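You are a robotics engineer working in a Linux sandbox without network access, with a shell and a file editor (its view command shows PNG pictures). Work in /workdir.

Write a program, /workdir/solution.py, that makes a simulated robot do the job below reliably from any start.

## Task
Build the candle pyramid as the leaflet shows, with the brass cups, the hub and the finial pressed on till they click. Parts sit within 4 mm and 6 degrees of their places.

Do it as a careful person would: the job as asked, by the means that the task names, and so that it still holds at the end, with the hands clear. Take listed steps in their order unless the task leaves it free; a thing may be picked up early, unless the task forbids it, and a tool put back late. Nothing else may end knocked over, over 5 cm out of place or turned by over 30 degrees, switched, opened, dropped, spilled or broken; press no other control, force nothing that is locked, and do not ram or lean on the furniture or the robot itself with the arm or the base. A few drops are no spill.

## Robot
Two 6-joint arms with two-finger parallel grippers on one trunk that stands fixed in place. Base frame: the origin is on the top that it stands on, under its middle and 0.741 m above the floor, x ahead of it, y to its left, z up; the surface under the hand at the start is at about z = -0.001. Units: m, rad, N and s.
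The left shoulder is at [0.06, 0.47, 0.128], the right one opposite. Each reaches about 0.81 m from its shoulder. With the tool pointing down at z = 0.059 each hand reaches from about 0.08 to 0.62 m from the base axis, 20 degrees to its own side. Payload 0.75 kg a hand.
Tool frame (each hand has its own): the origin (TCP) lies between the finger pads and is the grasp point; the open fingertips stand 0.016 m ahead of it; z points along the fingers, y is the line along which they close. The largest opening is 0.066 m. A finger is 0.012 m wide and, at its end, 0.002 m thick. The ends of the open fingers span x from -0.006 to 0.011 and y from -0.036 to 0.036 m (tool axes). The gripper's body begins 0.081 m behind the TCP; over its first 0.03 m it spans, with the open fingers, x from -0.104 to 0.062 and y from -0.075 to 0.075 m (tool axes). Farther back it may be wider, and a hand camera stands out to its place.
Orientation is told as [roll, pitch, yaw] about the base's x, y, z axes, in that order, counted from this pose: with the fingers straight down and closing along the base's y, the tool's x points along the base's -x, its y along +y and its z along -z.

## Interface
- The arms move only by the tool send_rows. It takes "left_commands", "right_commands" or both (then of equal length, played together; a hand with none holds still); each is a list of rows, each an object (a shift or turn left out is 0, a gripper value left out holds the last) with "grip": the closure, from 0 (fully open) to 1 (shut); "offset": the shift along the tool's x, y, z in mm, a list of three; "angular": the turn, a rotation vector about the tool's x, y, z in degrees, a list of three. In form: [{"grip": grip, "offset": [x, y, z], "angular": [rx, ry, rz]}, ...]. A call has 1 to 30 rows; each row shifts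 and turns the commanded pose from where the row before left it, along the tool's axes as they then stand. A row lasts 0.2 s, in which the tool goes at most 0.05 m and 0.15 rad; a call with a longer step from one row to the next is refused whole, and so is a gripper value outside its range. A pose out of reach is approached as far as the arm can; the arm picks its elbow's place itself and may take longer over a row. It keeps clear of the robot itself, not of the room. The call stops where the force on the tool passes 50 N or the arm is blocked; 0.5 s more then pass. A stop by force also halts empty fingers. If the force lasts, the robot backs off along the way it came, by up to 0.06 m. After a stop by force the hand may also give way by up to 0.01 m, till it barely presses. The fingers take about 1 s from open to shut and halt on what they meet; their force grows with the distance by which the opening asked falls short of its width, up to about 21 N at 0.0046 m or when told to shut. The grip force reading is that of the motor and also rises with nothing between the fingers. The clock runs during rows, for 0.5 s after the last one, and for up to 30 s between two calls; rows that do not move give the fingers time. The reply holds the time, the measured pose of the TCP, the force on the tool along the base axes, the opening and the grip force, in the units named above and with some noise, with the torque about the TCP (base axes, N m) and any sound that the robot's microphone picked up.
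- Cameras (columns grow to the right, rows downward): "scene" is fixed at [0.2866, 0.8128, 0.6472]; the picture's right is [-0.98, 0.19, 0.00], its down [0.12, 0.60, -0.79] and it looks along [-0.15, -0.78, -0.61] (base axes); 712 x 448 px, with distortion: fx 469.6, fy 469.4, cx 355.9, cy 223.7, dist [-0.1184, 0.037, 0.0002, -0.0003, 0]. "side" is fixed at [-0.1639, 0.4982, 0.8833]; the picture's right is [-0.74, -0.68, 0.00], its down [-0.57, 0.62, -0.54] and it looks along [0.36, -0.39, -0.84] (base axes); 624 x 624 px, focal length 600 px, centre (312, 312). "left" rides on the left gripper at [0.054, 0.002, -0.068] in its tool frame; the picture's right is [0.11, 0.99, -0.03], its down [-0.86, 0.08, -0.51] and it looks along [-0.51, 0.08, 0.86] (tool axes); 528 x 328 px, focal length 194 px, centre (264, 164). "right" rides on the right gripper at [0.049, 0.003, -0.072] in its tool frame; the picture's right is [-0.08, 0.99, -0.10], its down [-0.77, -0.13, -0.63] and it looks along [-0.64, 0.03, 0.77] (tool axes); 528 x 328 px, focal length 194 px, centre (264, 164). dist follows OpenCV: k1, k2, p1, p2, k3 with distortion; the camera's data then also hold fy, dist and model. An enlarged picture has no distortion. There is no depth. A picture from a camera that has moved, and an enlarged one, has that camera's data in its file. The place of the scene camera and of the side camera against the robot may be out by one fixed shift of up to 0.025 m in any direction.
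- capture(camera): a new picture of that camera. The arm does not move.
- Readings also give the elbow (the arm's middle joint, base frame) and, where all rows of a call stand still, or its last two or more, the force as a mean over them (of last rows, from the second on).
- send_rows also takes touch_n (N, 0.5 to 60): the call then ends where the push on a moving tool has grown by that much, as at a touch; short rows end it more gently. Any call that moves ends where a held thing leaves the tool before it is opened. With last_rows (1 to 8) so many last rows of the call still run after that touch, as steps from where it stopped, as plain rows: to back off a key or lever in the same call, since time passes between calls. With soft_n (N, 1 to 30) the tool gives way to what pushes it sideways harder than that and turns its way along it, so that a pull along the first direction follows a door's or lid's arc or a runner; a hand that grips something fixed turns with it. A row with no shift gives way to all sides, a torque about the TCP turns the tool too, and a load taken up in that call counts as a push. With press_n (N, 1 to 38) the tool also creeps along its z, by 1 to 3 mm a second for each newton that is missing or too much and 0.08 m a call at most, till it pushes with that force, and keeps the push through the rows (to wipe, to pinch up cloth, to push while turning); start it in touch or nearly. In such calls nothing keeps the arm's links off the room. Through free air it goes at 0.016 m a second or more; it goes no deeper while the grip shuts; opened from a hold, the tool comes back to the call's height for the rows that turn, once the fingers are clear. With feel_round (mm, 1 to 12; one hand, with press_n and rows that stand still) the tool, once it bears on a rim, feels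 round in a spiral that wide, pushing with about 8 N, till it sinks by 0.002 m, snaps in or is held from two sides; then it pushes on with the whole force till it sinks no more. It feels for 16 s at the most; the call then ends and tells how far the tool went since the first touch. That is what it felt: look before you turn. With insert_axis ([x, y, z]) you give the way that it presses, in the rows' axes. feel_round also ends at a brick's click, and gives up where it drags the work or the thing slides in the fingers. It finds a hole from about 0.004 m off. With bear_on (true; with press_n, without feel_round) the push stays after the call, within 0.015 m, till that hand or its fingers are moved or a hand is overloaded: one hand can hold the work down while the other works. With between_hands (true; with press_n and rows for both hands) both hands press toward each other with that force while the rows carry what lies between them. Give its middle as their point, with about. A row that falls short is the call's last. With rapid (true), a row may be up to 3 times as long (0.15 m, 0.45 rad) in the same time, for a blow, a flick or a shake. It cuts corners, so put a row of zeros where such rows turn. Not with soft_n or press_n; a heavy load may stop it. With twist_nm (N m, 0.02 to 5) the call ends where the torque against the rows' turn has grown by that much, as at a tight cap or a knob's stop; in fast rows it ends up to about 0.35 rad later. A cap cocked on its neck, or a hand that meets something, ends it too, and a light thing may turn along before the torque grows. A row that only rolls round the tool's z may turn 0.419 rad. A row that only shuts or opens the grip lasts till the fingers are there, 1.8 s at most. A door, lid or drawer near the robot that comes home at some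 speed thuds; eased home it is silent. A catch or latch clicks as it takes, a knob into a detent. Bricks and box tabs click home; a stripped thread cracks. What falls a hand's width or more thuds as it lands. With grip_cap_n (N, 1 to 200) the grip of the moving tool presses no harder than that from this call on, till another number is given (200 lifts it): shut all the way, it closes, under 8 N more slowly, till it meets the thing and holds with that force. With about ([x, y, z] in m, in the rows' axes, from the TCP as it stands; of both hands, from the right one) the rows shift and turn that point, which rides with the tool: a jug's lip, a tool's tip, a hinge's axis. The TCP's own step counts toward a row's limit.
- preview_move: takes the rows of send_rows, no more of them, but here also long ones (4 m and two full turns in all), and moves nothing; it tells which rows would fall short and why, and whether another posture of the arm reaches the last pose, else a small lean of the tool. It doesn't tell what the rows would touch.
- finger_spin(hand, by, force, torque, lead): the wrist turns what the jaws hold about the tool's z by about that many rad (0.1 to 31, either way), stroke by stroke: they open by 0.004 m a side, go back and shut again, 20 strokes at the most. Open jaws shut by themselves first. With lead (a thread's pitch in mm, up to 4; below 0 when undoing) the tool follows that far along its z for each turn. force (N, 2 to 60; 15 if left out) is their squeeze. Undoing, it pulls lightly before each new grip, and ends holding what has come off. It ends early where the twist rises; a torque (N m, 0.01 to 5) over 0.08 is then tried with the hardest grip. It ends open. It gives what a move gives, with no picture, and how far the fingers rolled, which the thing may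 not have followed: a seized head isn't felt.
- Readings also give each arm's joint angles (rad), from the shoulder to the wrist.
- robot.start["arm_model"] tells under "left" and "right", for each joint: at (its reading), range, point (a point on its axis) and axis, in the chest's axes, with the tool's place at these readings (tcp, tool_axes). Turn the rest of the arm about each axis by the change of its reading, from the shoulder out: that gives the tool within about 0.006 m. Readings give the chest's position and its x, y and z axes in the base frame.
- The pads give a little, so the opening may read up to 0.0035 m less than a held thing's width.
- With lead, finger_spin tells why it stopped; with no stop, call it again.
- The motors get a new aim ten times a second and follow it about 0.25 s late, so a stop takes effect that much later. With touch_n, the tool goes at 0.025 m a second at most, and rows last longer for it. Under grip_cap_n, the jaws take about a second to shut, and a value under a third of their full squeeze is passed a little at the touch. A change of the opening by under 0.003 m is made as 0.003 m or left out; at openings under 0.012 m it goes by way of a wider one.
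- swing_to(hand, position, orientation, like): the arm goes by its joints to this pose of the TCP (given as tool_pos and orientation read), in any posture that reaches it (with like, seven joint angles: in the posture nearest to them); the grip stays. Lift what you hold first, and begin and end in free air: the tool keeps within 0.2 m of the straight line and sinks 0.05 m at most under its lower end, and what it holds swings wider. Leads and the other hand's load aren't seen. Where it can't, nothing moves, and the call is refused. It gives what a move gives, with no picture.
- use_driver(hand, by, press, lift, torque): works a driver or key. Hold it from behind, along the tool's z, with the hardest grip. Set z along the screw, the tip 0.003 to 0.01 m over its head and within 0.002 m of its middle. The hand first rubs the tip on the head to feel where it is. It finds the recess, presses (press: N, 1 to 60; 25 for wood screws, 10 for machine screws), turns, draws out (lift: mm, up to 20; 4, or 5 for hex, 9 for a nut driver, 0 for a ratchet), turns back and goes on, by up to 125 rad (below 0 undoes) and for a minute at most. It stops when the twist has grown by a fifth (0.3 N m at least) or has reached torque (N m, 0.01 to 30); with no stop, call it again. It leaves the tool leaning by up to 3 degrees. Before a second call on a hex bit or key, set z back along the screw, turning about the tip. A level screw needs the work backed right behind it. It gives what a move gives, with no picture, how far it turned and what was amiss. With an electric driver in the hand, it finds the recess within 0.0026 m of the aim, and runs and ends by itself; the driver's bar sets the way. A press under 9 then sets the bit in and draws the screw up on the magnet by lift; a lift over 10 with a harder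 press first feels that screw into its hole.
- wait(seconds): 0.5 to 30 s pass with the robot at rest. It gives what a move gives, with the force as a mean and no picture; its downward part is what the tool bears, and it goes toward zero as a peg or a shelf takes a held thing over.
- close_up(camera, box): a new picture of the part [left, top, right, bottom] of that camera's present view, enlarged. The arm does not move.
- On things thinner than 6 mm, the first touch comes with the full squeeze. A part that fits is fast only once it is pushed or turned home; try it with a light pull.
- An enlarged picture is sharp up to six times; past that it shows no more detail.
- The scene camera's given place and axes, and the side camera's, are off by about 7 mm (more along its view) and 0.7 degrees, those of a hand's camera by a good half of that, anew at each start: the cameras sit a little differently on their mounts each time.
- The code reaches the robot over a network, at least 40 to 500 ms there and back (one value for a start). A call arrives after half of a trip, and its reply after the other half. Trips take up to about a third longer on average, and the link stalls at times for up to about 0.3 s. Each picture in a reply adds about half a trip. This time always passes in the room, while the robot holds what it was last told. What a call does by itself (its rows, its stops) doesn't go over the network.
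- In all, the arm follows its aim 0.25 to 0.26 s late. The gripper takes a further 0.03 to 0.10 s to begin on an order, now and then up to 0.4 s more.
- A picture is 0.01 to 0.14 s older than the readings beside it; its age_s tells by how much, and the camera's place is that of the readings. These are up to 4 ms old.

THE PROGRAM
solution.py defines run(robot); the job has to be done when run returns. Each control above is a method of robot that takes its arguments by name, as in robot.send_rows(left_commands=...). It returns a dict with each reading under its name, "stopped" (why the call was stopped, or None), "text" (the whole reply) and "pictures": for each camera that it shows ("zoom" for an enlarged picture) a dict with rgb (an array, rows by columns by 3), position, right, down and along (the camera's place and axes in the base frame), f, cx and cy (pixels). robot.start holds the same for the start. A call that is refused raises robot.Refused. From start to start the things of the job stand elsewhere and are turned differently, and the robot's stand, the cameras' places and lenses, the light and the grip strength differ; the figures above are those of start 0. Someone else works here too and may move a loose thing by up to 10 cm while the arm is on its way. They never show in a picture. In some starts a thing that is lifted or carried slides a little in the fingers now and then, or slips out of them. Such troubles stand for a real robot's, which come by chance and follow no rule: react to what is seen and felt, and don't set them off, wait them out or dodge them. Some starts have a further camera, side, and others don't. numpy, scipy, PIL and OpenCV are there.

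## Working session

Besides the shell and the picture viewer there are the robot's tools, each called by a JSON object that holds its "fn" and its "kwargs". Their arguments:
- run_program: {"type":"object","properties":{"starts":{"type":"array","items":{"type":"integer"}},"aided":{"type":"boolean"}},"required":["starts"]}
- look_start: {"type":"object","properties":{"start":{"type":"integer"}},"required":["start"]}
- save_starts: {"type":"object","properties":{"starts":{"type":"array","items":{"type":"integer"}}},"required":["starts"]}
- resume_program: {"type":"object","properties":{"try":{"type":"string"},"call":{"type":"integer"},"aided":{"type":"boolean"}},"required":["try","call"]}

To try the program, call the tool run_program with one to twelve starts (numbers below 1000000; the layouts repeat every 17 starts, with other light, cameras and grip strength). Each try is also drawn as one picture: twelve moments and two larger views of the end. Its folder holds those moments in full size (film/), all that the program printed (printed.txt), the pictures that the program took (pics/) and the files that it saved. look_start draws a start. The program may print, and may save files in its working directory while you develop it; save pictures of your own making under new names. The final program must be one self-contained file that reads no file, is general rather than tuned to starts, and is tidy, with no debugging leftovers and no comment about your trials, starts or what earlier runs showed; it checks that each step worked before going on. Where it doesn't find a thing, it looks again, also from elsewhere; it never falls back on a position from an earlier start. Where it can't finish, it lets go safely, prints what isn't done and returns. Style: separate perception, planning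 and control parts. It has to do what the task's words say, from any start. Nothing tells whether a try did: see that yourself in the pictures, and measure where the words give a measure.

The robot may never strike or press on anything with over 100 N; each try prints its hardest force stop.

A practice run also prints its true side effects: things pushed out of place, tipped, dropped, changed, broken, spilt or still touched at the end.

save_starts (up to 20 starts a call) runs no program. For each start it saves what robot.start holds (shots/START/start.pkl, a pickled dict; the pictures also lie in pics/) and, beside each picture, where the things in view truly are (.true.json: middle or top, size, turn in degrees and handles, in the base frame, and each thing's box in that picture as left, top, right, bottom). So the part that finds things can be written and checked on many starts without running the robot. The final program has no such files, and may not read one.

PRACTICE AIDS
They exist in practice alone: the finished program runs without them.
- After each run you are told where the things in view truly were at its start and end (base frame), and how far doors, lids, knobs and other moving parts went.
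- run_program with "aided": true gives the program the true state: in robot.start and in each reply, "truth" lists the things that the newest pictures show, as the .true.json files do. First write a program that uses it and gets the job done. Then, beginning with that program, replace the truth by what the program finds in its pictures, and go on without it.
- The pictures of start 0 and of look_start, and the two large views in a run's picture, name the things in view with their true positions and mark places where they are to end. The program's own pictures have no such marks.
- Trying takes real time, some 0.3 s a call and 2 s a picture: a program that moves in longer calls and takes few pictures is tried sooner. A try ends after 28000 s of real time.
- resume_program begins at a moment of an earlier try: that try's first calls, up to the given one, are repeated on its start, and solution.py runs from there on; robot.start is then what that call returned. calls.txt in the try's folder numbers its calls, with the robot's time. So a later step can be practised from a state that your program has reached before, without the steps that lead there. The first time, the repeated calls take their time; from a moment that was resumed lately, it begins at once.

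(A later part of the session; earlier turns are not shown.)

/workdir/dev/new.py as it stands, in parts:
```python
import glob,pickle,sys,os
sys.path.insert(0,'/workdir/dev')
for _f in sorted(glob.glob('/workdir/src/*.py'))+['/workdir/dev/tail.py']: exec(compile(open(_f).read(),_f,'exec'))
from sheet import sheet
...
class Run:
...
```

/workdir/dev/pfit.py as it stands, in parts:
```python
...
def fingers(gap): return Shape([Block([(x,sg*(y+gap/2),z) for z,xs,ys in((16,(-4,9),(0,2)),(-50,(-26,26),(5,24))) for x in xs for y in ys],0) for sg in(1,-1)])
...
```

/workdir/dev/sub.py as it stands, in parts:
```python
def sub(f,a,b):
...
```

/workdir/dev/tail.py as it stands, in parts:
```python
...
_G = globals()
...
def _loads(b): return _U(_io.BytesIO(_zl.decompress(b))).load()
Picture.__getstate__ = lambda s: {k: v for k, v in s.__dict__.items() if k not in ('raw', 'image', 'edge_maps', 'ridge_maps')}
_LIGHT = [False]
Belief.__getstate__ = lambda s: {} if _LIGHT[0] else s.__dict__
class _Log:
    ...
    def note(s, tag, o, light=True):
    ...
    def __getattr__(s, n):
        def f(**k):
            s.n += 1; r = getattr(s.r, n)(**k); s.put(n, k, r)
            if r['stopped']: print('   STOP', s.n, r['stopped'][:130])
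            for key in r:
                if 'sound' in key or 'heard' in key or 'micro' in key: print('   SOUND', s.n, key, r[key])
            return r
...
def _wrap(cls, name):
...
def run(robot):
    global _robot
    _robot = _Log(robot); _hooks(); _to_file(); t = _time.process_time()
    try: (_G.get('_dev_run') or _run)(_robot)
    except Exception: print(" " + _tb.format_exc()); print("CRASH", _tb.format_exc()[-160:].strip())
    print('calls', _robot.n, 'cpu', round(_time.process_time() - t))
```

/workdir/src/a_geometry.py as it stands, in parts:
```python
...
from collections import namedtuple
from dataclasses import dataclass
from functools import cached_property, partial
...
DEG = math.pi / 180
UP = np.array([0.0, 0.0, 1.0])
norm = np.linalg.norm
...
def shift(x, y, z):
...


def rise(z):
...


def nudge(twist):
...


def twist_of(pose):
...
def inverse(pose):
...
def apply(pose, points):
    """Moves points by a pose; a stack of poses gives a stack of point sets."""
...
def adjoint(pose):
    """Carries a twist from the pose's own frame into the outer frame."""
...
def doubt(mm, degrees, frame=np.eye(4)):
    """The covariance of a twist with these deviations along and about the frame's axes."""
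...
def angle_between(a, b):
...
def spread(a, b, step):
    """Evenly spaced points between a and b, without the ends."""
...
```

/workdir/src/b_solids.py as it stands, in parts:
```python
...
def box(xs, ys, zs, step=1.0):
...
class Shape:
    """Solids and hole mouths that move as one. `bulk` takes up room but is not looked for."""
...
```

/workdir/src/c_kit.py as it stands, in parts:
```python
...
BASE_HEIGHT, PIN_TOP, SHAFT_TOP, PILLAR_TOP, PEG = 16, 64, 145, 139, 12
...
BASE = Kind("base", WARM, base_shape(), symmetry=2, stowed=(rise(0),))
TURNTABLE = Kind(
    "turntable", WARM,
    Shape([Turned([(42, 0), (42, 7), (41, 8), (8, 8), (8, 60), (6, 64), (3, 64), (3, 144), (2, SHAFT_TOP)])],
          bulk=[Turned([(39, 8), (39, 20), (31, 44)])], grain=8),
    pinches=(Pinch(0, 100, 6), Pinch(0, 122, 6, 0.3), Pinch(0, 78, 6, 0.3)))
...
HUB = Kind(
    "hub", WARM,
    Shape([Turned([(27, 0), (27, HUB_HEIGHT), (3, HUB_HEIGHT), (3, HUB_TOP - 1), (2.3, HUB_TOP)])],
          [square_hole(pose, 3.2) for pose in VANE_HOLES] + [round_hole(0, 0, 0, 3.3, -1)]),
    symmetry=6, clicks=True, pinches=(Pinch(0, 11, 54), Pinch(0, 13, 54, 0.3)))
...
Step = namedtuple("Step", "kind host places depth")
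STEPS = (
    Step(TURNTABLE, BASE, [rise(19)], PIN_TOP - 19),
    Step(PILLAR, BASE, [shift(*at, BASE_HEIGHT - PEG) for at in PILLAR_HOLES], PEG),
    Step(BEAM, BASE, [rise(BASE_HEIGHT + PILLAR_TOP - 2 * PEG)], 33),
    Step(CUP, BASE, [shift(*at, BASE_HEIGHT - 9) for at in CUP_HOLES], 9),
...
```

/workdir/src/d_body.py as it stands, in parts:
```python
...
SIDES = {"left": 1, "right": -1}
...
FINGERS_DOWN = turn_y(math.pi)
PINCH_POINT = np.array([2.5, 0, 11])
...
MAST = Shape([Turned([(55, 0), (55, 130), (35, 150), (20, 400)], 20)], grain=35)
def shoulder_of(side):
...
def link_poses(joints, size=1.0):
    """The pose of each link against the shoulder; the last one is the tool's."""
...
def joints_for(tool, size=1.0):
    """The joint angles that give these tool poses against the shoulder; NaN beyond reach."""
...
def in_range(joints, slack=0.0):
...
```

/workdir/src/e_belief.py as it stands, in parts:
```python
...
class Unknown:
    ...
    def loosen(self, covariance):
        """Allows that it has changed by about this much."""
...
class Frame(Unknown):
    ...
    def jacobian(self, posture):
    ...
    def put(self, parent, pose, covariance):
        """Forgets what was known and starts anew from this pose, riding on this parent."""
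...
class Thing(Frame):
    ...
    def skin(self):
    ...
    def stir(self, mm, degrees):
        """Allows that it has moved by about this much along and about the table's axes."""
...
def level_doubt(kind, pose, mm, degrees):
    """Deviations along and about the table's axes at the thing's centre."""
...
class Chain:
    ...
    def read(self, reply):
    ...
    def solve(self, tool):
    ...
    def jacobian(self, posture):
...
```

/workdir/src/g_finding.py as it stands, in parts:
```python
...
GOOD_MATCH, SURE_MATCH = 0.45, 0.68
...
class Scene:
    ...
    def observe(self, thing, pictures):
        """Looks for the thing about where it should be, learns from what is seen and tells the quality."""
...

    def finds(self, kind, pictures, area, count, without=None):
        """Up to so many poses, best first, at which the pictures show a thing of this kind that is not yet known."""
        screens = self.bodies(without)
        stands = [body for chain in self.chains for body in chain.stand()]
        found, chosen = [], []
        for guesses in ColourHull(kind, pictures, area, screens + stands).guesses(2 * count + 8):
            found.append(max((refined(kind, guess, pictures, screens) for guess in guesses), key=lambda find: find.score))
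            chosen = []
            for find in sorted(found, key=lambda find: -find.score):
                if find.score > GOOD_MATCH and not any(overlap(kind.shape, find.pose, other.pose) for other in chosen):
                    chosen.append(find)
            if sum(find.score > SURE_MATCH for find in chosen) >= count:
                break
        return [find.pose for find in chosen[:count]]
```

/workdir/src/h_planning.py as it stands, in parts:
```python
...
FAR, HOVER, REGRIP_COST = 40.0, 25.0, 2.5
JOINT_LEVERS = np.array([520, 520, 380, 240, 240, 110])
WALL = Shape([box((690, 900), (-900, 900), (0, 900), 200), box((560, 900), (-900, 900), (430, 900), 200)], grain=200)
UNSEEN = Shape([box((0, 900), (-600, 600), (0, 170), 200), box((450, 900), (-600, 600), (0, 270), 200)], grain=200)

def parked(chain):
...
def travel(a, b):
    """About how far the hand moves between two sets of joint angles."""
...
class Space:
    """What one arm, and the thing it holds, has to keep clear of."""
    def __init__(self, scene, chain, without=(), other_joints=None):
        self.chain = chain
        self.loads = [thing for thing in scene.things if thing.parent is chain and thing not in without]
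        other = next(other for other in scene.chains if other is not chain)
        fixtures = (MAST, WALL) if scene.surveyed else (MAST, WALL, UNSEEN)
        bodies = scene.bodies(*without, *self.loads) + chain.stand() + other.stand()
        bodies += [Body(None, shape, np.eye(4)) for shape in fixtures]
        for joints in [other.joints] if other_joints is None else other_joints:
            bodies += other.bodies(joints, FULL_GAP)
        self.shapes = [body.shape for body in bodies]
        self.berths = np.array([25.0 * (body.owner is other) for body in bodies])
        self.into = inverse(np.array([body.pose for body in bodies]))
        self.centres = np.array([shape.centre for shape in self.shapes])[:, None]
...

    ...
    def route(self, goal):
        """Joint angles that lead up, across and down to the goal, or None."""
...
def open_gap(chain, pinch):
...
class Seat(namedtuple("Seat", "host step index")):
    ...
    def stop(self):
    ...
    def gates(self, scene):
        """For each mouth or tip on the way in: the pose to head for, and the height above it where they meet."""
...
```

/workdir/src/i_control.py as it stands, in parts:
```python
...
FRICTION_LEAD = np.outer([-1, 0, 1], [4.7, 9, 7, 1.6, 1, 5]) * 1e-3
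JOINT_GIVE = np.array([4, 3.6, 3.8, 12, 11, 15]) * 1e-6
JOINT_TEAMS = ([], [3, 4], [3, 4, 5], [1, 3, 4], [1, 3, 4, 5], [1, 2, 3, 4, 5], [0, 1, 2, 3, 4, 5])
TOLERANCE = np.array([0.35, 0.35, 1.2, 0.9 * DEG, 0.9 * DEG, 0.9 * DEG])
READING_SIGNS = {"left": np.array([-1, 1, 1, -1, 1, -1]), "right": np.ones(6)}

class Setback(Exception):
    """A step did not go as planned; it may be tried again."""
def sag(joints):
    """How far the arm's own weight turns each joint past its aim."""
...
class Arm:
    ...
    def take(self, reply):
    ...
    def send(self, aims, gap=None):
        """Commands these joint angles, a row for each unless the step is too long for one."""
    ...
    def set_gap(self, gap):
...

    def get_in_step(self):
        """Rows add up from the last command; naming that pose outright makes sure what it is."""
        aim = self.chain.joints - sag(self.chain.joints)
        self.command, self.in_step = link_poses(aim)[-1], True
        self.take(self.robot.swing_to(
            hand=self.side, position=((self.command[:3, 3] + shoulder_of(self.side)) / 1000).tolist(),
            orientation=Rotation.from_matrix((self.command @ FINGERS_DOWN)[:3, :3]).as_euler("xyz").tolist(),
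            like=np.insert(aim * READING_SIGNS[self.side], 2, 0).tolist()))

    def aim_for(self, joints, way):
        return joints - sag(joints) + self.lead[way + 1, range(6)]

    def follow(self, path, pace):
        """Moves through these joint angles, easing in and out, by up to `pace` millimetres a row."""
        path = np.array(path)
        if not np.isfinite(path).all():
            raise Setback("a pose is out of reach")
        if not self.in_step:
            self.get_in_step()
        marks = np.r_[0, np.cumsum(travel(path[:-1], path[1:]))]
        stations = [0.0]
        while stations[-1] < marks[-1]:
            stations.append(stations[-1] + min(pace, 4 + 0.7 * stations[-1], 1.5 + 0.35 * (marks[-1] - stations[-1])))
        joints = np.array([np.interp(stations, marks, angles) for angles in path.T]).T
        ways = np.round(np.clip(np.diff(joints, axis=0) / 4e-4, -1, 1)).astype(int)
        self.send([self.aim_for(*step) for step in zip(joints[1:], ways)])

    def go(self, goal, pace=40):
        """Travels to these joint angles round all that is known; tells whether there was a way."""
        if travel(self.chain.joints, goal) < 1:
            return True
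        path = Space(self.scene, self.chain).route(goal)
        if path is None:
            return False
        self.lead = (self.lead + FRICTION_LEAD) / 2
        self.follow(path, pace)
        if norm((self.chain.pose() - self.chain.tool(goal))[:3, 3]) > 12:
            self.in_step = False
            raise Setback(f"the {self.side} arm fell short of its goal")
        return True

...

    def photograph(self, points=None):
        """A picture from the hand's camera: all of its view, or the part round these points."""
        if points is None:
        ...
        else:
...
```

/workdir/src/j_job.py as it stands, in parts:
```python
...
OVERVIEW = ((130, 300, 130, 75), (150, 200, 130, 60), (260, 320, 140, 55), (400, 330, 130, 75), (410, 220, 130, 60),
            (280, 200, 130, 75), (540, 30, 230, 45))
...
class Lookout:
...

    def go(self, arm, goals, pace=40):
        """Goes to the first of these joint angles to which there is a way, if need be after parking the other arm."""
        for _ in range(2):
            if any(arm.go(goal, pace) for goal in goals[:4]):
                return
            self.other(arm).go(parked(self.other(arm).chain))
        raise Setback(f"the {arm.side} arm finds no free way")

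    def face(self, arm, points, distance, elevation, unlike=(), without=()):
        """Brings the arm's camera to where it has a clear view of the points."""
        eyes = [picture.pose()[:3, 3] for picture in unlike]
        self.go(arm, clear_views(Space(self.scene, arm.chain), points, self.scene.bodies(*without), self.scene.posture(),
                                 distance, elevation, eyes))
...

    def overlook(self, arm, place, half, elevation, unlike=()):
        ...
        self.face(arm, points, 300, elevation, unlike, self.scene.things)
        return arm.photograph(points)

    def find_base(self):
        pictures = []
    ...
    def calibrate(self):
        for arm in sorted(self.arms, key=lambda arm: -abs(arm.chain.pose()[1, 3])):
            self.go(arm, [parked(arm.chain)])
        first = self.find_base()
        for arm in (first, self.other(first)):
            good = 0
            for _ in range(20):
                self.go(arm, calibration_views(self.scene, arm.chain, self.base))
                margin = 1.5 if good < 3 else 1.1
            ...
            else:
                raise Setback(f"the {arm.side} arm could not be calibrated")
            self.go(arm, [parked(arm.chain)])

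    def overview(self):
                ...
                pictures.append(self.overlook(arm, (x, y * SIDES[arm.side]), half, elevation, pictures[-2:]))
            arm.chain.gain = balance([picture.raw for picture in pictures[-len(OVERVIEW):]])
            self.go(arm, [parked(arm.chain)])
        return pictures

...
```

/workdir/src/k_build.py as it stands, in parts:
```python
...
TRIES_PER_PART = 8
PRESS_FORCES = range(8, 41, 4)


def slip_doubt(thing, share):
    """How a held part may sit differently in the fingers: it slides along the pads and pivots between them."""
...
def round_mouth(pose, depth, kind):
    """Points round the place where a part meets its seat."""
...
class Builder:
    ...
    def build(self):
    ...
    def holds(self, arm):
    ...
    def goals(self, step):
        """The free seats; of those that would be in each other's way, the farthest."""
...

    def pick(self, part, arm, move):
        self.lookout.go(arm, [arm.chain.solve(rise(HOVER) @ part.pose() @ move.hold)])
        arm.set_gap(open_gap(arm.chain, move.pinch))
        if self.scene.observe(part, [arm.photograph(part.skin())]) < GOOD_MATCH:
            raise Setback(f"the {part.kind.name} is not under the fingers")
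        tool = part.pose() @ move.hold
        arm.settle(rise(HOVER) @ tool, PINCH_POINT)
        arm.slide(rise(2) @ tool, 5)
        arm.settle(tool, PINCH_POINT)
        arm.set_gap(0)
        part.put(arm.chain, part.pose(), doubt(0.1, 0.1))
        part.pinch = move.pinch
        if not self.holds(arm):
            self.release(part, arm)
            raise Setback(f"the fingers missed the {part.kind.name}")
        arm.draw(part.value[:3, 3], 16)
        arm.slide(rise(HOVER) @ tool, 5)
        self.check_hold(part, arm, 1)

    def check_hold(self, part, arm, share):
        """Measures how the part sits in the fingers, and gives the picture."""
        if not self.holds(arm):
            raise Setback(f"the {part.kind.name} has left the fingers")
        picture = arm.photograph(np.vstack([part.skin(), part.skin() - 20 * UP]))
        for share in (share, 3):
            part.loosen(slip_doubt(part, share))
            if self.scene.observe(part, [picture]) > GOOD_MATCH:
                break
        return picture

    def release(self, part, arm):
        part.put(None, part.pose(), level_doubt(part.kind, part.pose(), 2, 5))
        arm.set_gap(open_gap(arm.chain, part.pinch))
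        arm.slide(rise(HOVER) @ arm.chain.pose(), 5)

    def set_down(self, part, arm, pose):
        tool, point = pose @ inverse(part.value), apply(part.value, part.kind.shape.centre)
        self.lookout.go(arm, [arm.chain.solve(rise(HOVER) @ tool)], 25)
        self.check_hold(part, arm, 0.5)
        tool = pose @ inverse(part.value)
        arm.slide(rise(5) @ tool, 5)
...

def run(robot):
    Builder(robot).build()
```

View /workdir/view/t6.png

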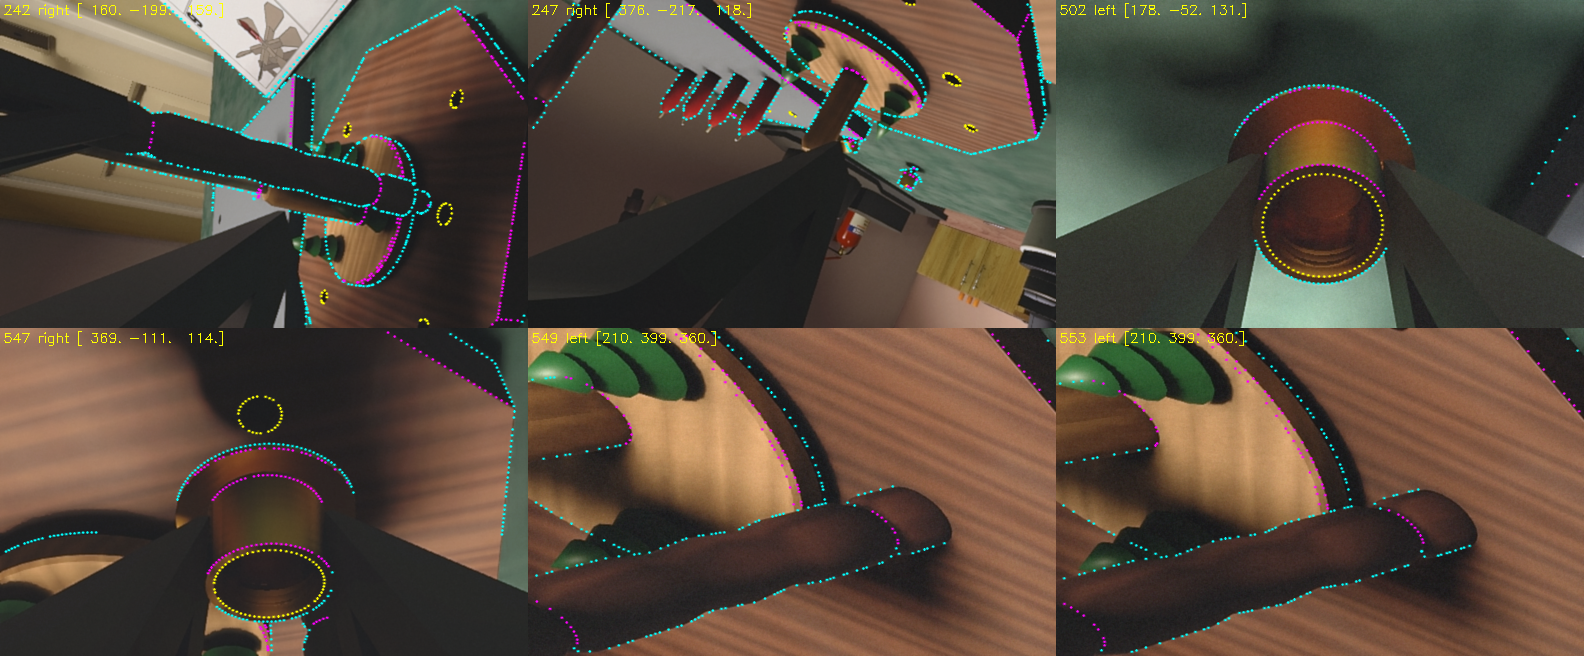

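```bash
cd /workdir && cat dev/sub.py && cat > /tmp/e1.py <<'E'
import sys;sys.path.insert(0,'/workdir/dev')
from sub import sub
import re
s=open('src/i_control.py').read()
a=s.index('    def get_in_step');b=s.index('    def photograph')
s=s[:a]+'''    def get_in_step(self):
        """Rows add up from the last command, which the robot may have cut short; naming it outright settles it."""
        if self.in_step:
            return
        aim = self.chain.joints - sag(self.chain.joints)
        self.command, self.in_step = link_poses(aim)[-1], True
        with suppress(self.robot.Refused):
            self.take(self.robot.swing_to(
                hand=self.side, position=((self.command[:3, 3] + shoulder_of(self.side)) / 1000).tolist(),
                orientation=Rotation.from_matrix((self.command @ FINGERS_DOWN)[:3, :3]).as_euler("xyz").tolist(),
                like=np.insert(aim * READING_SIGNS[self.side], 2, 0).tolist()))

    def aim_for(self, joints, way):
        return joints - sag(joints) + self.lead[way + 1, range(6)]

    def follow(self, path, pace):
        """Moves through these joint angles, easing in and out, by up to `pace` millimetres a row."""
        path = np.array(path)
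        if not in_range(path, slack=0.1).all():
            raise Setback("a pose is out of reach")
        self.get_in_step()
        marks = np.r_[0, np.cumsum(travel(path[:-1], path[1:]))]
        stations = [0.0]
        while stations[-1] < marks[-1]:
            stations.append(stations[-1] + min(pace, 4 + 0.7 * stations[-1], 1.5 + 0.35 * (marks[-1] - stations[-1])))
        joints = np.array([np.interp(stations, marks, angles) for angles in path.T]).T
        ways = np.round(np.clip(np.diff(joints, axis=0) / 4e-4, -1, 1)).astype(int)
        self.send([self.aim_for(*step) for step in zip(joints[1:], ways)])

    def go(self, goal, pace=TRAVEL_PACE):
        """Travels to about these joint angles round all that is known; tells whether it got there."""
        for _ in range(2):
            if travel(self.chain.joints, goal) > NEAR_ENOUGH and (path := Space(self.scene, self.chain).route(goal)):
                self.lead = FRICTION_LEAD.copy()
                self.follow(path, pace)
                self.in_step = False
            else:
                break
        return travel(self.chain.joints, goal) <= NEAR_ENOUGH

    def slide(self, tool):
        """Moves the tool in a straight line, a short way or straight up or down."""
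        start = self.chain.pose()
        twist = twist_of(inverse(start) @ tool)
        if norm((tool - start)[:2, 3]) > 30 or norm(twist[3:]) > 20 * DEG:
            raise Setback(f"the {self.side} hand is not where its work is")
        shares = np.linspace(0, 1, int(norm(twist[:3]) / 5) + 2)
        self.follow(self.chain.solve(np.array([start @ nudge(share * twist) for share in shares])), WORK_PACE)

    def lift(self, height):
        self.slide(rise(height) @ self.chain.pose())

    def miss(self, tool, point):
        """How far this point of the hand is from where that tool pose puts it, and the turn that is left."""
        pose = self.chain.pose()
        return np.r_[apply(tool, point) - apply(pose, point), twist_of(tool @ inverse(pose))[3:]]

    def correction(self, miss, point, tolerance):
        """A step of as few and as small joints as will bring the miss within the tolerance."""
        screws = self.chain.screws(self.chain.joints, apply(self.chain.pose(), point)) / tolerance[:, None]
        for team in JOINT_TEAMS:
            step = np.zeros(6)
            step[team] = np.linalg.lstsq(screws[:, team], miss / tolerance, rcond=None)[0]
            if norm(screws @ step - miss / tolerance) < (0.85 if team else 1):
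                break
        return step

    def edge(self, step, point, force=0.0):
        """Turns the joints by a small step, and bears down at the point with this force on top."""
        self.get_in_step()
        aim = self.aim_for(self.chain.joints + step, np.sign(step).astype(int))
        self.bear(np.where(abs(step) > 4e-4, aim, joints_for(self.command) - self.push), point, force)

    def bear(self, aim, point, force):
        """Aims past these joint angles by as much as the joints give under this downward force."""
        push = -force * JOINT_GIVE * self.chain.screws(aim, apply(self.chain.tool(aim), point))[2] / self.chain.size
        if not in_range(aim + push, slack=0.1):
            raise Setback("a pose is out of reach")
        self.send(np.linspace(joints_for(self.command), aim + push, 3)[[1, 2, 2]])
        self.push = push

    def settle(self, tool, point, tolerance):
        """Homes in on a pose in free air, learning each joint's lead on the way."""
        for _ in range(5):
            step = self.correction(self.miss(tool, point), point, tolerance)
            if not step.any():
                return
            goal, moved = self.chain.joints + step, np.flatnonzero(abs(step) > 4e-4)
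            self.edge(step, point)
            self.lead[np.where(step > 0, 2, 0)[moved], moved] += 0.5 * (goal - self.chain.joints)[moved]
            self.lead = np.clip(self.lead, FRICTION_LEAD - 0.006, FRICTION_LEAD + 0.006)

    def sink(self, tool, point, stride, limit):
        """Lowers the hand to this pose, or till it bears with `limit` newtons. Tells how high above it ends."""
        force, miss = 0.0, self.miss(tool, point)
        while force <= limit and miss[2] < -0.5:
            down = np.eye(6)[2] * (-2.5 if force else max(-stride, miss[2] - 1))
            screws = self.chain.screws(self.chain.joints, apply(self.chain.pose(), point))
            self.edge(np.linalg.solve(screws, down) + self.correction(miss * (down == 0), point, FINE), point, force)
            before, miss = miss, self.miss(tool, point)
            force = force + 2 if miss[2] - before[2] < 0.8 else max(0.0, force - 2)
        return -miss[2]

    def press(self, point, forces):
        """Pushes down with each force in turn, till something clicks, and lets up."""
        aim, clicks = joints_for(self.command) - self.push, self.clicks
        for force in forces:
            if self.clicks == clicks:
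                self.bear(aim, point, force)
        self.bear(self.chain.joints - sag(self.chain.joints), point, 0)

'''+s[b:]
s=s.replace('''TOLERANCE = np.array([0.35, 0.35, 1.2, 0.9 * DEG, 0.9 * DEG, 0.9 * DEG])
''','''FINE = np.array([0.55, 0.55, 2.0, 1.4 * DEG, 1.4 * DEG, 1.4 * DEG])
COARSE = np.array([1.2, 1.2, 1.5, 2 * DEG, 2 * DEG, 2 * DEG])
TRAVEL_PACE, CARRY_PACE, WORK_PACE, NEAR_ENOUGH = 40, 25, 5, 12
''')
open('src/i_control.py','w').write(s)
sub('src/a_geometry.py','from dataclasses','from contextlib import suppress\nfrom dataclasses')
sub('src/h_planning.py','''WALL = Shape([box((690, 900), (-900, 900), (0, 900), 200), box((560, 900), (-900, 900), (430, 900), 200)], grain=200)''',
'''WALL = Shape([box((690, 900), (-900, 900), (0, 900), 200), box((560, 900), (-900, 900), (430, 900), 200)], grain=200)
REAR = Shape([box((-400, -10), (-300, 300), (0, 900), 200)], grain=200)''')
sub('src/h_planning.py','(MAST, WALL) if scene.surveyed else (MAST, WALL, UNSEEN)','(MAST, WALL, REAR) if scene.surveyed else (MAST, WALL, REAR, UNSEEN)')
sub('src/j_job.py','''    def go(self, arm, goals, pace=40):
        """Goes to the first of these joint angles to which there is a way, if need be after parking the other arm."""
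        for _ in range(2):
            if any(arm.go(goal, pace) for goal in goals[:4]):
                return
            self.other(arm).go(parked(self.other(arm).chain))
        raise Setback(f"the {arm.side} arm finds no free way")
''','''    def go(self, arm, goals):
        """Parks the other arm if it is idle, and goes to the first of these joint angles to which there is a way."""
        other = self.other(arm)
        if not other.load:
            other.go(parked(other.chain))
        if not any(arm.go(goal) for goal in goals[:8]):
            raise Setback(f"the {arm.side} arm finds no free way")
''')
sub('src/i_control.py','def go(self, goal, pace=TRAVEL_PACE):','def go(self, goal):')
sub('src/i_control.py','''                self.follow(path, pace)
                self.in_step''','''                self.follow(path, CARRY_PACE if self.load else TRAVEL_PACE)
                self.in_step''')
sub('src/j_job.py','''        for arm in sorted(self.arms, key=lambda arm: -abs(arm.chain.pose()[1, 3])):
            self.go(arm, [parked(arm.chain)])
''','''        self.park()
''')
sub('src/j_job.py','''    def face(self''','''    def park(self):
        for arm in 2 * sorted(self.arms, key=lambda arm: -arm.chain.pose()[1, 3] * SIDES[arm.side]):
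            arm.go(parked(arm.chain))

    def face(self''')
sub('src/j_job.py','''                return arm
            self.go(arm, [parked(arm.chain)])
''','''                return arm
''')
sub('src/j_job.py','''could not be calibrated")
            self.go(arm, [parked(arm.chain)])
''','''could not be calibrated")
''')
sub('src/j_job.py','''pictures[-len(OVERVIEW):]])
            self.go(arm, [parked(arm.chain)])
''','''pictures[-len(OVERVIEW):]])
''')
sub('src/j_job.py','''        eyes = [picture.pose()[:3, 3] for picture in unlike]
''','''        self.make_room(arm)
        eyes = [picture.pose()[:3, 3] for picture in unlike]
''')
sub('src/j_job.py','''    def go(self, arm, goals):
        """Parks the other arm if it is idle, and goes to the first of these joint angles to which there is a way."""
        other = self.other(arm)
        if not other.load:
            other.go(parked(other.chain))
''','''    def make_room(self, arm):
        other = self.other(arm)
        if not other.load:
            other.go(parked(other.chain))

    def go(self, arm, goals):
        """Goes to the first of these joint angles to which there is a way."""
        self.make_room(arm)
''')
sub('src/j_job.py','''            good = 0
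''','''            good = 0
            self.make_room(arm)
''')
sub('src/c_kit.py','Step(TURNTABLE, BASE, [rise(19)], PIN_TOP - 19)','Step(TURNTABLE, BASE, [rise(21.6)], PIN_TOP - 21.6)')
sub('src/c_kit.py','2 * PEG)], 33)','2 * PEG)], 35.6)')

s=open('src/k_build.py').read()
a=s.index('    def pick(');b=s.index('def run(')
s=s[:a]+'''    def pick(self, part, arm, move):
        self.lookout.go(arm, [arm.chain.solve(rise(HOVER) @ part.pose() @ move.hold)])
        arm.set_gap(open_gap(arm.chain, move.pinch))
        part.stir(0.7, 0.7)
        if self.scene.observe(part, [arm.photograph(part.skin())]) < GOOD_MATCH:
            raise Setback(f"the {part.kind.name} is not under the fingers")
        tool = part.pose() @ move.hold
        arm.slide(tool)
        arm.settle(tool, PINCH_POINT, COARSE)
        arm.set_gap(0)
        part.put(arm.chain, part.pose(), doubt(0.1, 0.1))
        part.pinch = move.pinch
        if not self.holds(arm):
            self.release(part, arm)
            raise Setback(f"the fingers missed the {part.kind.name}")
        arm.lift(HOVER)
        self.check_hold(part, arm, 1)

    def check_hold(self, part, arm, share):
        """Measures how the part sits in the fingers. Tells whether the hand's camera could make it out."""
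        if not self.holds(arm):
            raise Setback(f"the {part.kind.name} has left the fingers")
        picture = arm.photograph(np.vstack([part.skin(), part.skin() - 10 * UP]))
        for share in (share, 3):
            part.loosen(slip_doubt(part, share))
            if self.scene.observe(part, [picture]) > GOOD_MATCH:
                return True
        return False

    def release(self, part, arm):
        part.put(None, part.pose(), level_doubt(part.kind, part.pose(), 2, 5))
        arm.set_gap(open_gap(arm.chain, part.pinch))
        arm.lift(HOVER)

    def set_down(self, part, arm, pose):
        self.lookout.go(arm, [arm.chain.solve(rise(HOVER) @ pose @ inverse(part.value))])
        self.check_hold(part, arm, 0.5)
        tool, point = pose @ inverse(part.value), apply(part.value, part.kind.shape.centre)
        arm.slide(rise(4) @ tool)
        arm.sink(tool, point, 2.5, 2)
        arm.press(point, ())
        self.release(part, arm)

    def watch(self, part, arm, seat):
        """Measures the hovering part against its seat; where the hand's own camera leaves doubt, the other one helps."""
        onlooker, guides = self.lookout.other(arm), seat.guides(self.scene)
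        self.lookout.base.stir((1, 1, 0.7), (0.1, 0.1, 0.3))
        for guide in guides:
            guide.loosen(doubt(0.2, np.array([0.3, 0.3, 10 if guide.kind is HUB else 0])) * (guide.kind is not BASE))
        unseen = [] if self.check_hold(part, arm, 0.5) else [part]
        pictures = [arm.photograph(np.vstack([guide.skin() for guide in guides]))]
        unseen += [guide for guide in guides if self.scene.observe(guide, pictures) < GOOD_MATCH]
        for elevation in (40, 25):
            if unseen or max(self.scene.spread(part, guide) for guide in guides) > 0.45:
                mouth = round_mouth(*seat.gates(self.scene)[0], part.kind)
                self.lookout.face(onlooker, mouth, 110 + part.kind.shape.radius, elevation, pictures)
                pictures.append(onlooker.photograph(np.vstack([mouth - 25 * UP, part.skin()])))
                seen = [thing for thing in (*guides, part) if self.scene.observe(thing, pictures[-1:]) > GOOD_MATCH]
                unseen = [thing for thing in unseen if thing not in seen]
        if unseen:
            raise Setback(f"the {unseen[0].kind.name} is not where it should be")

    def enter(self, part, arm, seat, spin, gate):
        """Lines the part up over a mouth or tip and starts it in, trying round about if it is blocked."""
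        pose, depth = seat.gates(self.scene)[gate]
        for offset in ENTRY_OFFSETS:
            tool, tip = pose @ shift(*offset, depth) @ spin @ inverse(part.value), (part.value @ inverse(spin))[:3, 3]
            arm.slide(rise(4) @ tool)
            arm.settle(rise(3.5) @ tool, tip, FINE)
            if arm.sink(rise(-5) @ tool, tip, 2.5, 6) < 2:
                return
            arm.lift(7)
            self.check_hold(part, arm, 0.3)
        raise Setback(f"the {part.kind.name} does not go in")

    def fit_in(self, part, arm, seat, spin):
        self.lookout.go(arm, [arm.chain.solve(seat.pose() @ rise(seat.stop().lift) @ spin @ inverse(part.value))])
        self.watch(part, arm, seat)
        clicks = arm.clicks
        for gate in range(len(seat.gates(self.scene))):
            self.enter(part, arm, seat, spin, gate)
        tool, tip = seat.gates(self.scene)[-1][0] @ spin @ inverse(part.value), (part.value @ inverse(spin))[:3, 3]
        arm.sink(rise(-6) @ tool, tip, 5, 4)
        arm.press(tip, PRESS_FORCES if part.kind.clicks and arm.clicks == clicks else ())
        self.release(part, arm)
        self.confirm(part, seat, arm)

    def confirm(self, part, seat, arm):
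        part.put(seat.host, seat.pose(), doubt(np.array([0.5, 0.5, 3]), 2))
        self.scene.observe(part, [arm.photograph(part.skin())])
        part.seat = seat


'''+s[b:]
s=s.replace('''PRESS_FORCES = range(8, 41, 4)
''','''PRESS_FORCES = range(8, 41, 4)
ENTRY_OFFSETS = ((0, 0), (0, 0), (1.2, 0), (-1.2, 0), (0, 1.2), (0, -1.2))
''')
open('src/k_build.py','w').write(s)
sub('src/g_finding.py','''    def finds(self''','''    def spread(self, thing, other):
        """How unsure it is, sideways, where the thing's origin lies against the other thing."""
        posture = self.posture()
        slope = (adjoint(shift(*-thing.pose()[:3, 3])) @ (thing.jacobian(posture) - other.jacobian(posture)))[:2]
        return math.sqrt(np.linalg.eigvalsh(slope @ self.belief.covariance @ slope.T)[-1])

    def finds(self''')
E
python /tmp/e1.py
cat > dev/tail2.py <<'E'

def _more_hooks():
    def fz(a): return np.array(_last[0][a.side + '_contact_force'])
    _last = [None]; _goal = [None]
    @_wrap(Arm, 'take')
    def _(f, s, r):
        _last[0] = r
        if 'click' in r['text'] or 'thud' in r['text']: print('   TEXT', _robot.n, [l for l in r['text'].splitlines() if 'click' in l or 'thud' in l])
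        return f(s, r)
    @_wrap(Arm, 'edge')
    def _(f, s, step, point, force=0.0):
        m0 = s.miss(_goal[0], point); q0 = s.chain.joints; c0 = joints_for(s.command)
        f(s, step, point, force); m = s.miss(_goal[0], point)
        print('      edge', _robot.n, force, m0[:3].round(1), '->', m[:3].round(1), (m[3:] / DEG).round(1), 'cmd', ((joints_for(s.command) - c0) * 1e3).round().astype(int), 'did', ((s.chain.joints - q0) * 1e3).round().astype(int), 'F', fz(s).round().astype(int))
    @_wrap(Arm, 'settle')
    def _(f, s, tool, point, *a):
        _goal[0] = tool; n = _robot.n; m = s.miss(tool, point); f(s, tool, point, *a); print('    settle', n, '+%d' % (_robot.n - n), m[:3].round(1), s.miss(tool, point)[:3].round(1))
    @_wrap(Arm, 'sink')
    def _(f, s, tool, point, *a):
        _goal[0] = tool; r = f(s, tool, point, *a); print('    sink', _robot.n, 'left %.1f' % r, 'z %.1f' % apply(s.chain.pose(), point)[2], s.miss(tool, point)[:2].round(1)); return r
    @_wrap(Arm, 'bear')
    def _(f, s, aim, point, force):
        f(s, aim, point, force)
        if force >= 8: print('    bear', _robot.n, force, apply(s.chain.pose(), point).round(1), 'F', fz(s), 'gap %.1f' % s.chain.gap)
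    @_wrap(Arm, 'set_gap')
    def _(f, s, gap):
        f(s, gap)
        if gap < 1: print('    gap', _robot.n, s.side, 'nominal %.1f' % (s.chain.gap * s.chain.size))
    @_wrap(Scene, 'spread')
    def _(f, s, *a):
        r = f(s, *a); print('    spread %.2f' % r); return r
    @_wrap(Builder, 'plan')
    def _(f, s, part, step):
        _robot.note('plan', (s, part, step), False)
        arm, m = f(s, part, step); a = part.pose() @ m.hold; b = m.stop.pose @ m.spin @ m.hold
        print(' PLAN', _robot.n, part.kind.name, arm.side, m.pinch[:2], 'lean %d/%d' % (angle_between(a[:3, 2], -UP) / DEG, angle_between(b[:3, 2], -UP) / DEG), 'seat' if m.stop.seat else 'lay-by', m.stop.pose[:3, 3].round())
        return arm, m
    @_wrap(Builder, 'confirm')
    def _(f, s, part, seat, *a):
        try: return f(s, part, seat, *a)
        finally: print(' DONE', _robot.n, part.kind.name, (twist_of(inverse(seat.pose()) @ part.pose()) * np.repeat([1, 57.3], 3)).round(1))
    @_wrap(Builder, 'add_part')
    def _(f, s, step):
        _robot.note('state', s, False)
        if _G.get('_stop_at') == step.kind.name: raise SystemError('dev stop')
        return f(s, step)
E
cat > dev/res.py <<'E'
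"""res.py RUN CALL [stop kind]: builds a dev solution that continues from the state noted at that call"""
from new import *
import base64,subprocess
R=Run(sys.argv[1]);n=int(sys.argv[2])
b=[r for m,k,t,r in R.L if k=='note' and t=='state' and m==n]
if not b: print('states at',[m for m,k,t,r in R.L if k=='note' and t=='state']);sys.exit()
open('/tmp/resume.py','w').write(f'''
_stop_at={(sys.argv[3] if len(sys.argv)>3 else None)!r}
def _dev_run(robot):
    import base64
    b=_loads(base64.b64decode({base64.b64encode(b[0])!r}));robot.n={n}
    for arm in b.arms: arm.in_step=False
    b.lookout.calibrate=b.lookout.survey=int
    if '_dev_go' in _G: return _dev_go(b)
    b.build()
''')
subprocess.run(['/workdir/mk.sh','/tmp/resume.py',*sys.argv[4:]])
E
sed -n 455,463p runs/015_start24/calls.txt; cd dev && python res.py 015_start24 460
```

```text
def sub(f,a,b):
    f='/workdir/'+f; s=open(f).read(); assert s.count(a)==1,(f,a,s.count(a)); open(f,'w').write(s.replace(a,b))
455 955.0 s send_rows
456 956.3 s send_rows
457 957.7 s send_rows
458 960.2 s send_rows
459 960.3 s close_up
460 960.5 s close_up
461 967.5 s send_rows
462 969.5 s send_rows
463 969.6 s close_up
2043 solution.py
```

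```bash
cd /workdir/dev && python - <<'E'
from sub import sub
sub('dev/tail.py',"s.n += 1; r = getattr(s.r, n)(**k); s.put(n, k, r)","s.n += 1; t0 = _time.time(); r = getattr(s.r, n)(**k); s.put(n, k, r); _WALL[n] = _WALL.get(n, 0) + np.array([1, _time.time() - t0])")
sub('dev/tail.py',"_LIGHT = [False]","_LIGHT = [False]; _WALL = {}")
sub('dev/tail.py',"round(_time.process_time() - t))","round(_time.process_time() - t)); print(' ', _WALL)")
E
python res.py 015_start24 460
```

```text
2043 solution.py
```

{"fn": "resume_program", "kwargs": {"try": "015_start24", "call": 460}}

```text
start 24: the program ran to its end; ended at 1335 s after 200 calls; force stops 0; side effects: none; picture: runs/016_start24/film.png
truly, at the start (base frame, m): pyramid base middle [0.287, 0.011, 0.026], turned -114.0 degrees; turntable middle [0.408, 0.262, 0.084], turned -115.0 degrees; turned pillar middle [0.421, 0.328, 0.069], turned -94.0 degrees; turned pillar middle [0.39, 0.158, 0.069], turned -64.0 degrees; cross beam middle [0.03, -0.223, 0.009], turned -157.0 degrees; slim red candle middle [0.309, 0.349, 0.036], turned 46.0 degrees; slim red candle middle [0.298, 0.292, 0.036], turned -155.0 degrees; slim red candle middle [0.288, 0.235, 0.036], turned 65.0 degrees; slim red candle middle [0.278, 0.178, 0.036], turned -5.0 degrees; wooden vane middle [0.251, -0.179, 0.03], turned 88.0 degrees; wooden vane middle [0.246, -0.302, 0.03], turned -92.0 degrees; wooden vane middle [0.304, -0.181, 0.03], turned 88.0 degrees; wooden vane middle [0.299, -0.304, 0.03], turned -92.0 degrees; wooden vane middle [0.357, -0.183, 0.03], turned 88.0 degrees; wooden vane middle [0.352, -0.306, 0.03], turned -92.0 degrees; brass candle cup middle [0.248, 0.36, 0.016], turned 66.0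 degrees
truly, at the end (base frame, m): pyramid base middle [0.286, 0.011, 0.026], turned -114.0 degrees; turntable middle [0.286, 0.011, 0.089], turned 146.0 degrees; turned pillar middle [0.262, -0.044, 0.069], turned 31.0 degrees; turned pillar middle [0.311, 0.065, 0.069], turned -119.0 degrees; cross beam middle [0.287, 0.011, 0.132], turned 66.0 degrees; slim red candle middle [0.309, 0.349, 0.036], turned 46.0 degrees; slim red candle middle [0.298, 0.292, 0.036], turned -155.0 degrees; slim red candle middle [0.288, 0.235, 0.036], turned 65.0 degrees; slim red candle middle [0.278, 0.178, 0.036], turned -5.0 degrees; wooden vane middle [0.251, -0.179, 0.03], turned 88.0 degrees; wooden vane middle [0.246, -0.302, 0.03], turned -92.0 degrees; wooden vane middle [0.304, -0.181, 0.03], turned 88.0 degrees; wooden vane middle [0.299, -0.304, 0.03], turned -92.0 degrees; wooden vane middle [0.357, -0.183, 0.03], turned 88.0 degrees; wooden vane middle [0.352, -0.306, 0.03], turned -92.0 degrees; brass candle cup middle [0.314, -0.063, 0.016], turned -118.0 degrees
Trying again, as the cup is not under the fingers.
Trying again, as there is no way to bring the cup to its place.
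Trying again, as there is no way to bring the cup to its place.
Trying again, as there is no way to bring the cup to its place.
Trying again, as there is no way to bring the cup to its place.
Trying again, as there is no way to bring the cup to its place.
Trying again, as there is no way to bring the cup to its place.
CRASH 790, in plan
    raise Setback(f"there is no way to bring the {part.kind.name} to its place")
<run_path>.Setback: there is no way to bring the cup to its place
calls 660 cpu 14
```

```bash
cd /workdir && grep -v edge runs/016_start24/debug.txt | sed 's/  */ /g' | cut -c1-150 | grep -v -e File -e '\^' | head -110; tail -1 runs/016_start24/debug.txt
```

```text
 see cup [465, 468] q=0.85 moved [-0.4 -0.3 0.3] tilt 0.1 turn 2.0
 PLAN 468 cup left (0, 23) lean 0/0 lay-by [135. -65. 0.]
 see cup [473] q=0.84 moved [-0.1 -0. -0. ] tilt 0.1 turn 0.1
 settle 475 +0 [-0.1 0.2 0.2] [-0.1 0.2 0.2]
 gap 476 left nominal 18.4
 see cup [478] q=0.76 moved [0.1 0.2 0.3] tilt 0.4 turn 0.1
 PLAN 478 cup left (0, 23) lean 0/0 lay-by [135. -65. 0.]
 see cup [481] q=0.81 moved [-0.2 0. 0.1] tilt 0.4 turn 0.3
 sink 489 left 0.5 z 14.0 [ 0.1 -1.9]
 see cup [498, 501] q=0.91 moved [ 0.2 0.1 -1.7] tilt 0.1 turn 0.2
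 PLAN 501 cup right (0, 23) lean 19/20 seat [312. -67. 7.]
 see cup [505] q=0.84 moved [-0. 0.2 -0.1] tilt 0.1 turn 0.1
 settle 507 +0 [-0.5 -0.1 -0.8] [-0.5 -0.1 -0.8]
 gap 508 right nominal 18.4
 see cup [510] q=0.85 moved [0. 0.5 0.1] tilt 0.5 turn 0.4
 PLAN 510 cup right (0, 23) lean 20/20 seat [312. -67. 7.]
 see cup [513] q=0.77 moved [ 0. -0. 0.] tilt 0.2 turn 0.2
 see base [514] q=0.66 moved [-0.5 0.2 -0.1] tilt 0.0 turn 0.1
 spread 0.59
 see base [516] q=0.00 moved [0. 0. 0.] tilt 0.0 turn 0.0
 see cup [516] q=0.00 moved [0. 0. 0.] tilt 0.2 turn 0.0
 spread 0.59
 see base [517] q=0.00 moved [0. 0. 0.] tilt 0.0 turn 0.0
 see cup [517] q=0.00 moved [0. 0. 0.] tilt 0.2 turn 0.0
 settle 519 +2 [-0.3 -1.4 -3.2] [-0.2 0.2 1.1]
 sink 531 left 1.6 z 12.5 [-0. -0.7]
 sink 534 left 11.3 z 12.2 [-0.2 -0.8]
 bear 535 8 [311.8 -66.1 12.1] F [-0.4 -0.3 12.4] gap 18.3
 bear 536 12 [311.6 -66.1 11.6] F [ 0.3 -0.3 15.7] gap 18.3
 bear 537 16 [310.9 -66.2 9.4] F [-0.2 0.8 16.7] gap 18.3
 bear 538 20 [311.1 -66.3 7.8] F [-0.8 0.5 17.7] gap 18.3
 SOUND 539 heard snap
 bear 539 24 [311.3 -66. 4.5] F [ 2.5 4.8 19.4] gap 18.3
 bear 540 28 [311.3 -65.9 4.3] F [ 1.4 2.5 22. ] gap 18.3
 bear 541 32 [311.4 -66. 4.1] F [ 3.3 4. 22.8] gap 18.3
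 bear 542 36 [311.2 -66.2 3.8] F [ 2.7 6. 26.1] gap 18.3
 bear 543 40 [311.8 -66.3 2.2] F [ 5.9 7.3 29.1] gap 18.3
 see cup [547] q=0.81 moved [-0.3 -0.4 0.7] tilt 0.9 turn 0.9
 DONE 547 cup [-0.3 0.1 0.7 0. -0.9 -0. ]
 see cup [552, 556] q=0.91 moved [ 1. -0.2 -0.7] tilt 0.1 turn 2.9
 PLAN 556 cup left (0, 23) lean 20/20 seat [358. 35. 7.]
 see cup [561] q=0.92 moved [-0.4 0. 0.1] tilt 0.1 turn 0.2
 settle 563 +0 [-0.4 0.3 -0.8] [-0.4 0.3 -0.8]
 gap 564 left nominal 18.4
 see cup [566] q=0.91 moved [0.3 0.2 0.3] tilt 0.5 turn 0.4
 PLAN 566 cup left (0, 23) lean 19/20 seat [358. 35. 7.]
 see cup [569] q=0.94 moved [ 0. 0. -0.] tilt 0.7 turn 0.2
 see base [570] q=0.93 moved [ 0. -0.4 0.3] tilt 0.0 turn 0.0
 spread 0.55
 see base [572] q=0.89 moved [-0. 0.1 0. ] tilt 0.1 turn 0.1
 see cup [572] q=0.85 moved [ 0.1 -0.1 -0.2] tilt 0.8 turn 0.1
 spread 0.42
 settle 574 +5 [-1.3 0.1 -4.6] [-0.3 -0.2 0.4]
 sink 589 left 1.4 z 12.6 [0.1 0.6]
 sink 592 left 11.3 z 12.5 [0.1 0.7]
 bear 593 8 [358.2 34. 12.3] F [ 0.9 -1.8 12.6] gap 18.0
 bear 594 12 [358.2 34.1 12.1] F [-1.9 1.9 14.4] gap 18.0
 bear 595 16 [358.3 34.2 11.8] F [ 1.9 0. 18. ] gap 18.0
 SOUND 596 heard snap
 bear 596 20 [358. 34. 7.6] F [-0.9 1.2 17.7] gap 18.0
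 bear 597 24 [358. 34. 7.5] F [-0.1 -0.2 22. ] gap 18.0
 bear 598 28 [357.9 33.8 7.3] F [ 0.4 -1.4 23.3] gap 18.0
 bear 599 32 [357.9 33.8 7.2] F [ 0.3 -0.8 26.8] gap 18.0
 bear 600 36 [358. 34. 5.9] F [ 1.8 -2.3 28.1] gap 18.3
 bear 601 40 [357.5 34.2 2.7] F [ 6.2 -6.1 34.5] gap 18.3
 see cup [605] q=0.96 moved [-0.1 -0.3 0.7] tilt 0.2 turn 0.3
 DONE 605 cup [-0.2 -0. 0.7 -0.1 -0.2 0. ]
 see cup [609, 612] q=0.46 moved [ 0.7 0.4 -1.2] tilt 0.2 turn 3.8
 finds cup 612 [(174, 339, 11, 47)]
 see cup [609, 612] q=0.65 moved [ 0. -0. 0.] tilt 47.2 turn 0.2
 PLAN 612 cup left (0, 23) lean 27/19 seat [209. -21. 7.]
 see cup [616] q=0.32 moved [0. 0. 0.] tilt 47.2 turn 0.0
Trying again, as the cup is not under the fingers.
 see cup [624, 627] q=0.27 moved [0. 0. 0.] tilt 47.2 turn 0.0
 finds cup 627 [(179, 336, 12, 109)]
 see cup [624, 627] q=0.77 moved [-0. 0. 0.] tilt 109.2 turn 0.1
Trying again, as there is no way to bring the cup to its place.
 see cup [628, 636] q=0.78 moved [-0.2 -0. -0.2] tilt 109.2 turn 0.0
Trying again, as there is no way to bring the cup to its place.
 see cup [637, 640] q=0.76 moved [-0.1 -0.1 0.1] tilt 109.2 turn 0.0
Trying again, as there is no way to bring the cup to its place.
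 see cup [641, 644] q=0.75 moved [-0.2 0.4 -0.4] tilt 109.2 turn 0.0
Trying again, as there is no way to bring the cup to its place.
 see cup [645, 649] q=0.74 moved [ 0.2 -0.6 0.4] tilt 109.1 turn 0.1
Trying again, as there is no way to bring the cup to its place.
 see cup [650, 653] q=0.76 moved [ 0. 0.1 -0. ] tilt 109.3 turn 0.2
Trying again, as there is no way to bring the cup to its place.
 see cup [656, 660] q=0.71 moved [ 0.1 -0.1 0. ] tilt 109.2 turn 0.1
 Traceback (most recent call last):
 try: (_G.get('_dev_run') or _run)(_robot)
 b.build()
 self.persist(self.add_part, step)
 return action(*arguments)
 f = getattr(cls, name); setattr(cls, name, lambda *a, **k: g(f, *a, **k))
 return f(s, step)
 self.pick(part, *self.plan(part, step))
 f = getattr(cls, name); setattr(cls, name, lambda *a, **k: g(f, *a, **k))
 arm, m = f(s, part, step); a = part.pose() @ m.hold; b = m.stop.pose @ m.spin @ m.hold
 raise Setback(f"there is no way to bring the {part.kind.name} to its place")
<run_path>.Setback: there is no way to bring the cup to its place

CRASH 790, in plan
 raise Setback(f"there is no way to bring the {part.kind.name} to its place")
<run_path>.Setback: there is no way to bring the cup to its place
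calls 660 cpu 14
 {'swing_to': array([31. , 20.26]), 'send_rows': array([130. , 334.04]), 'close_up': array([39. , 15.94])}
  {'swing_to': array([31.  , 20.26]), 'send_rows': array([130.  , 334.04]), 'close_up': array([39.  , 15.94])}
```

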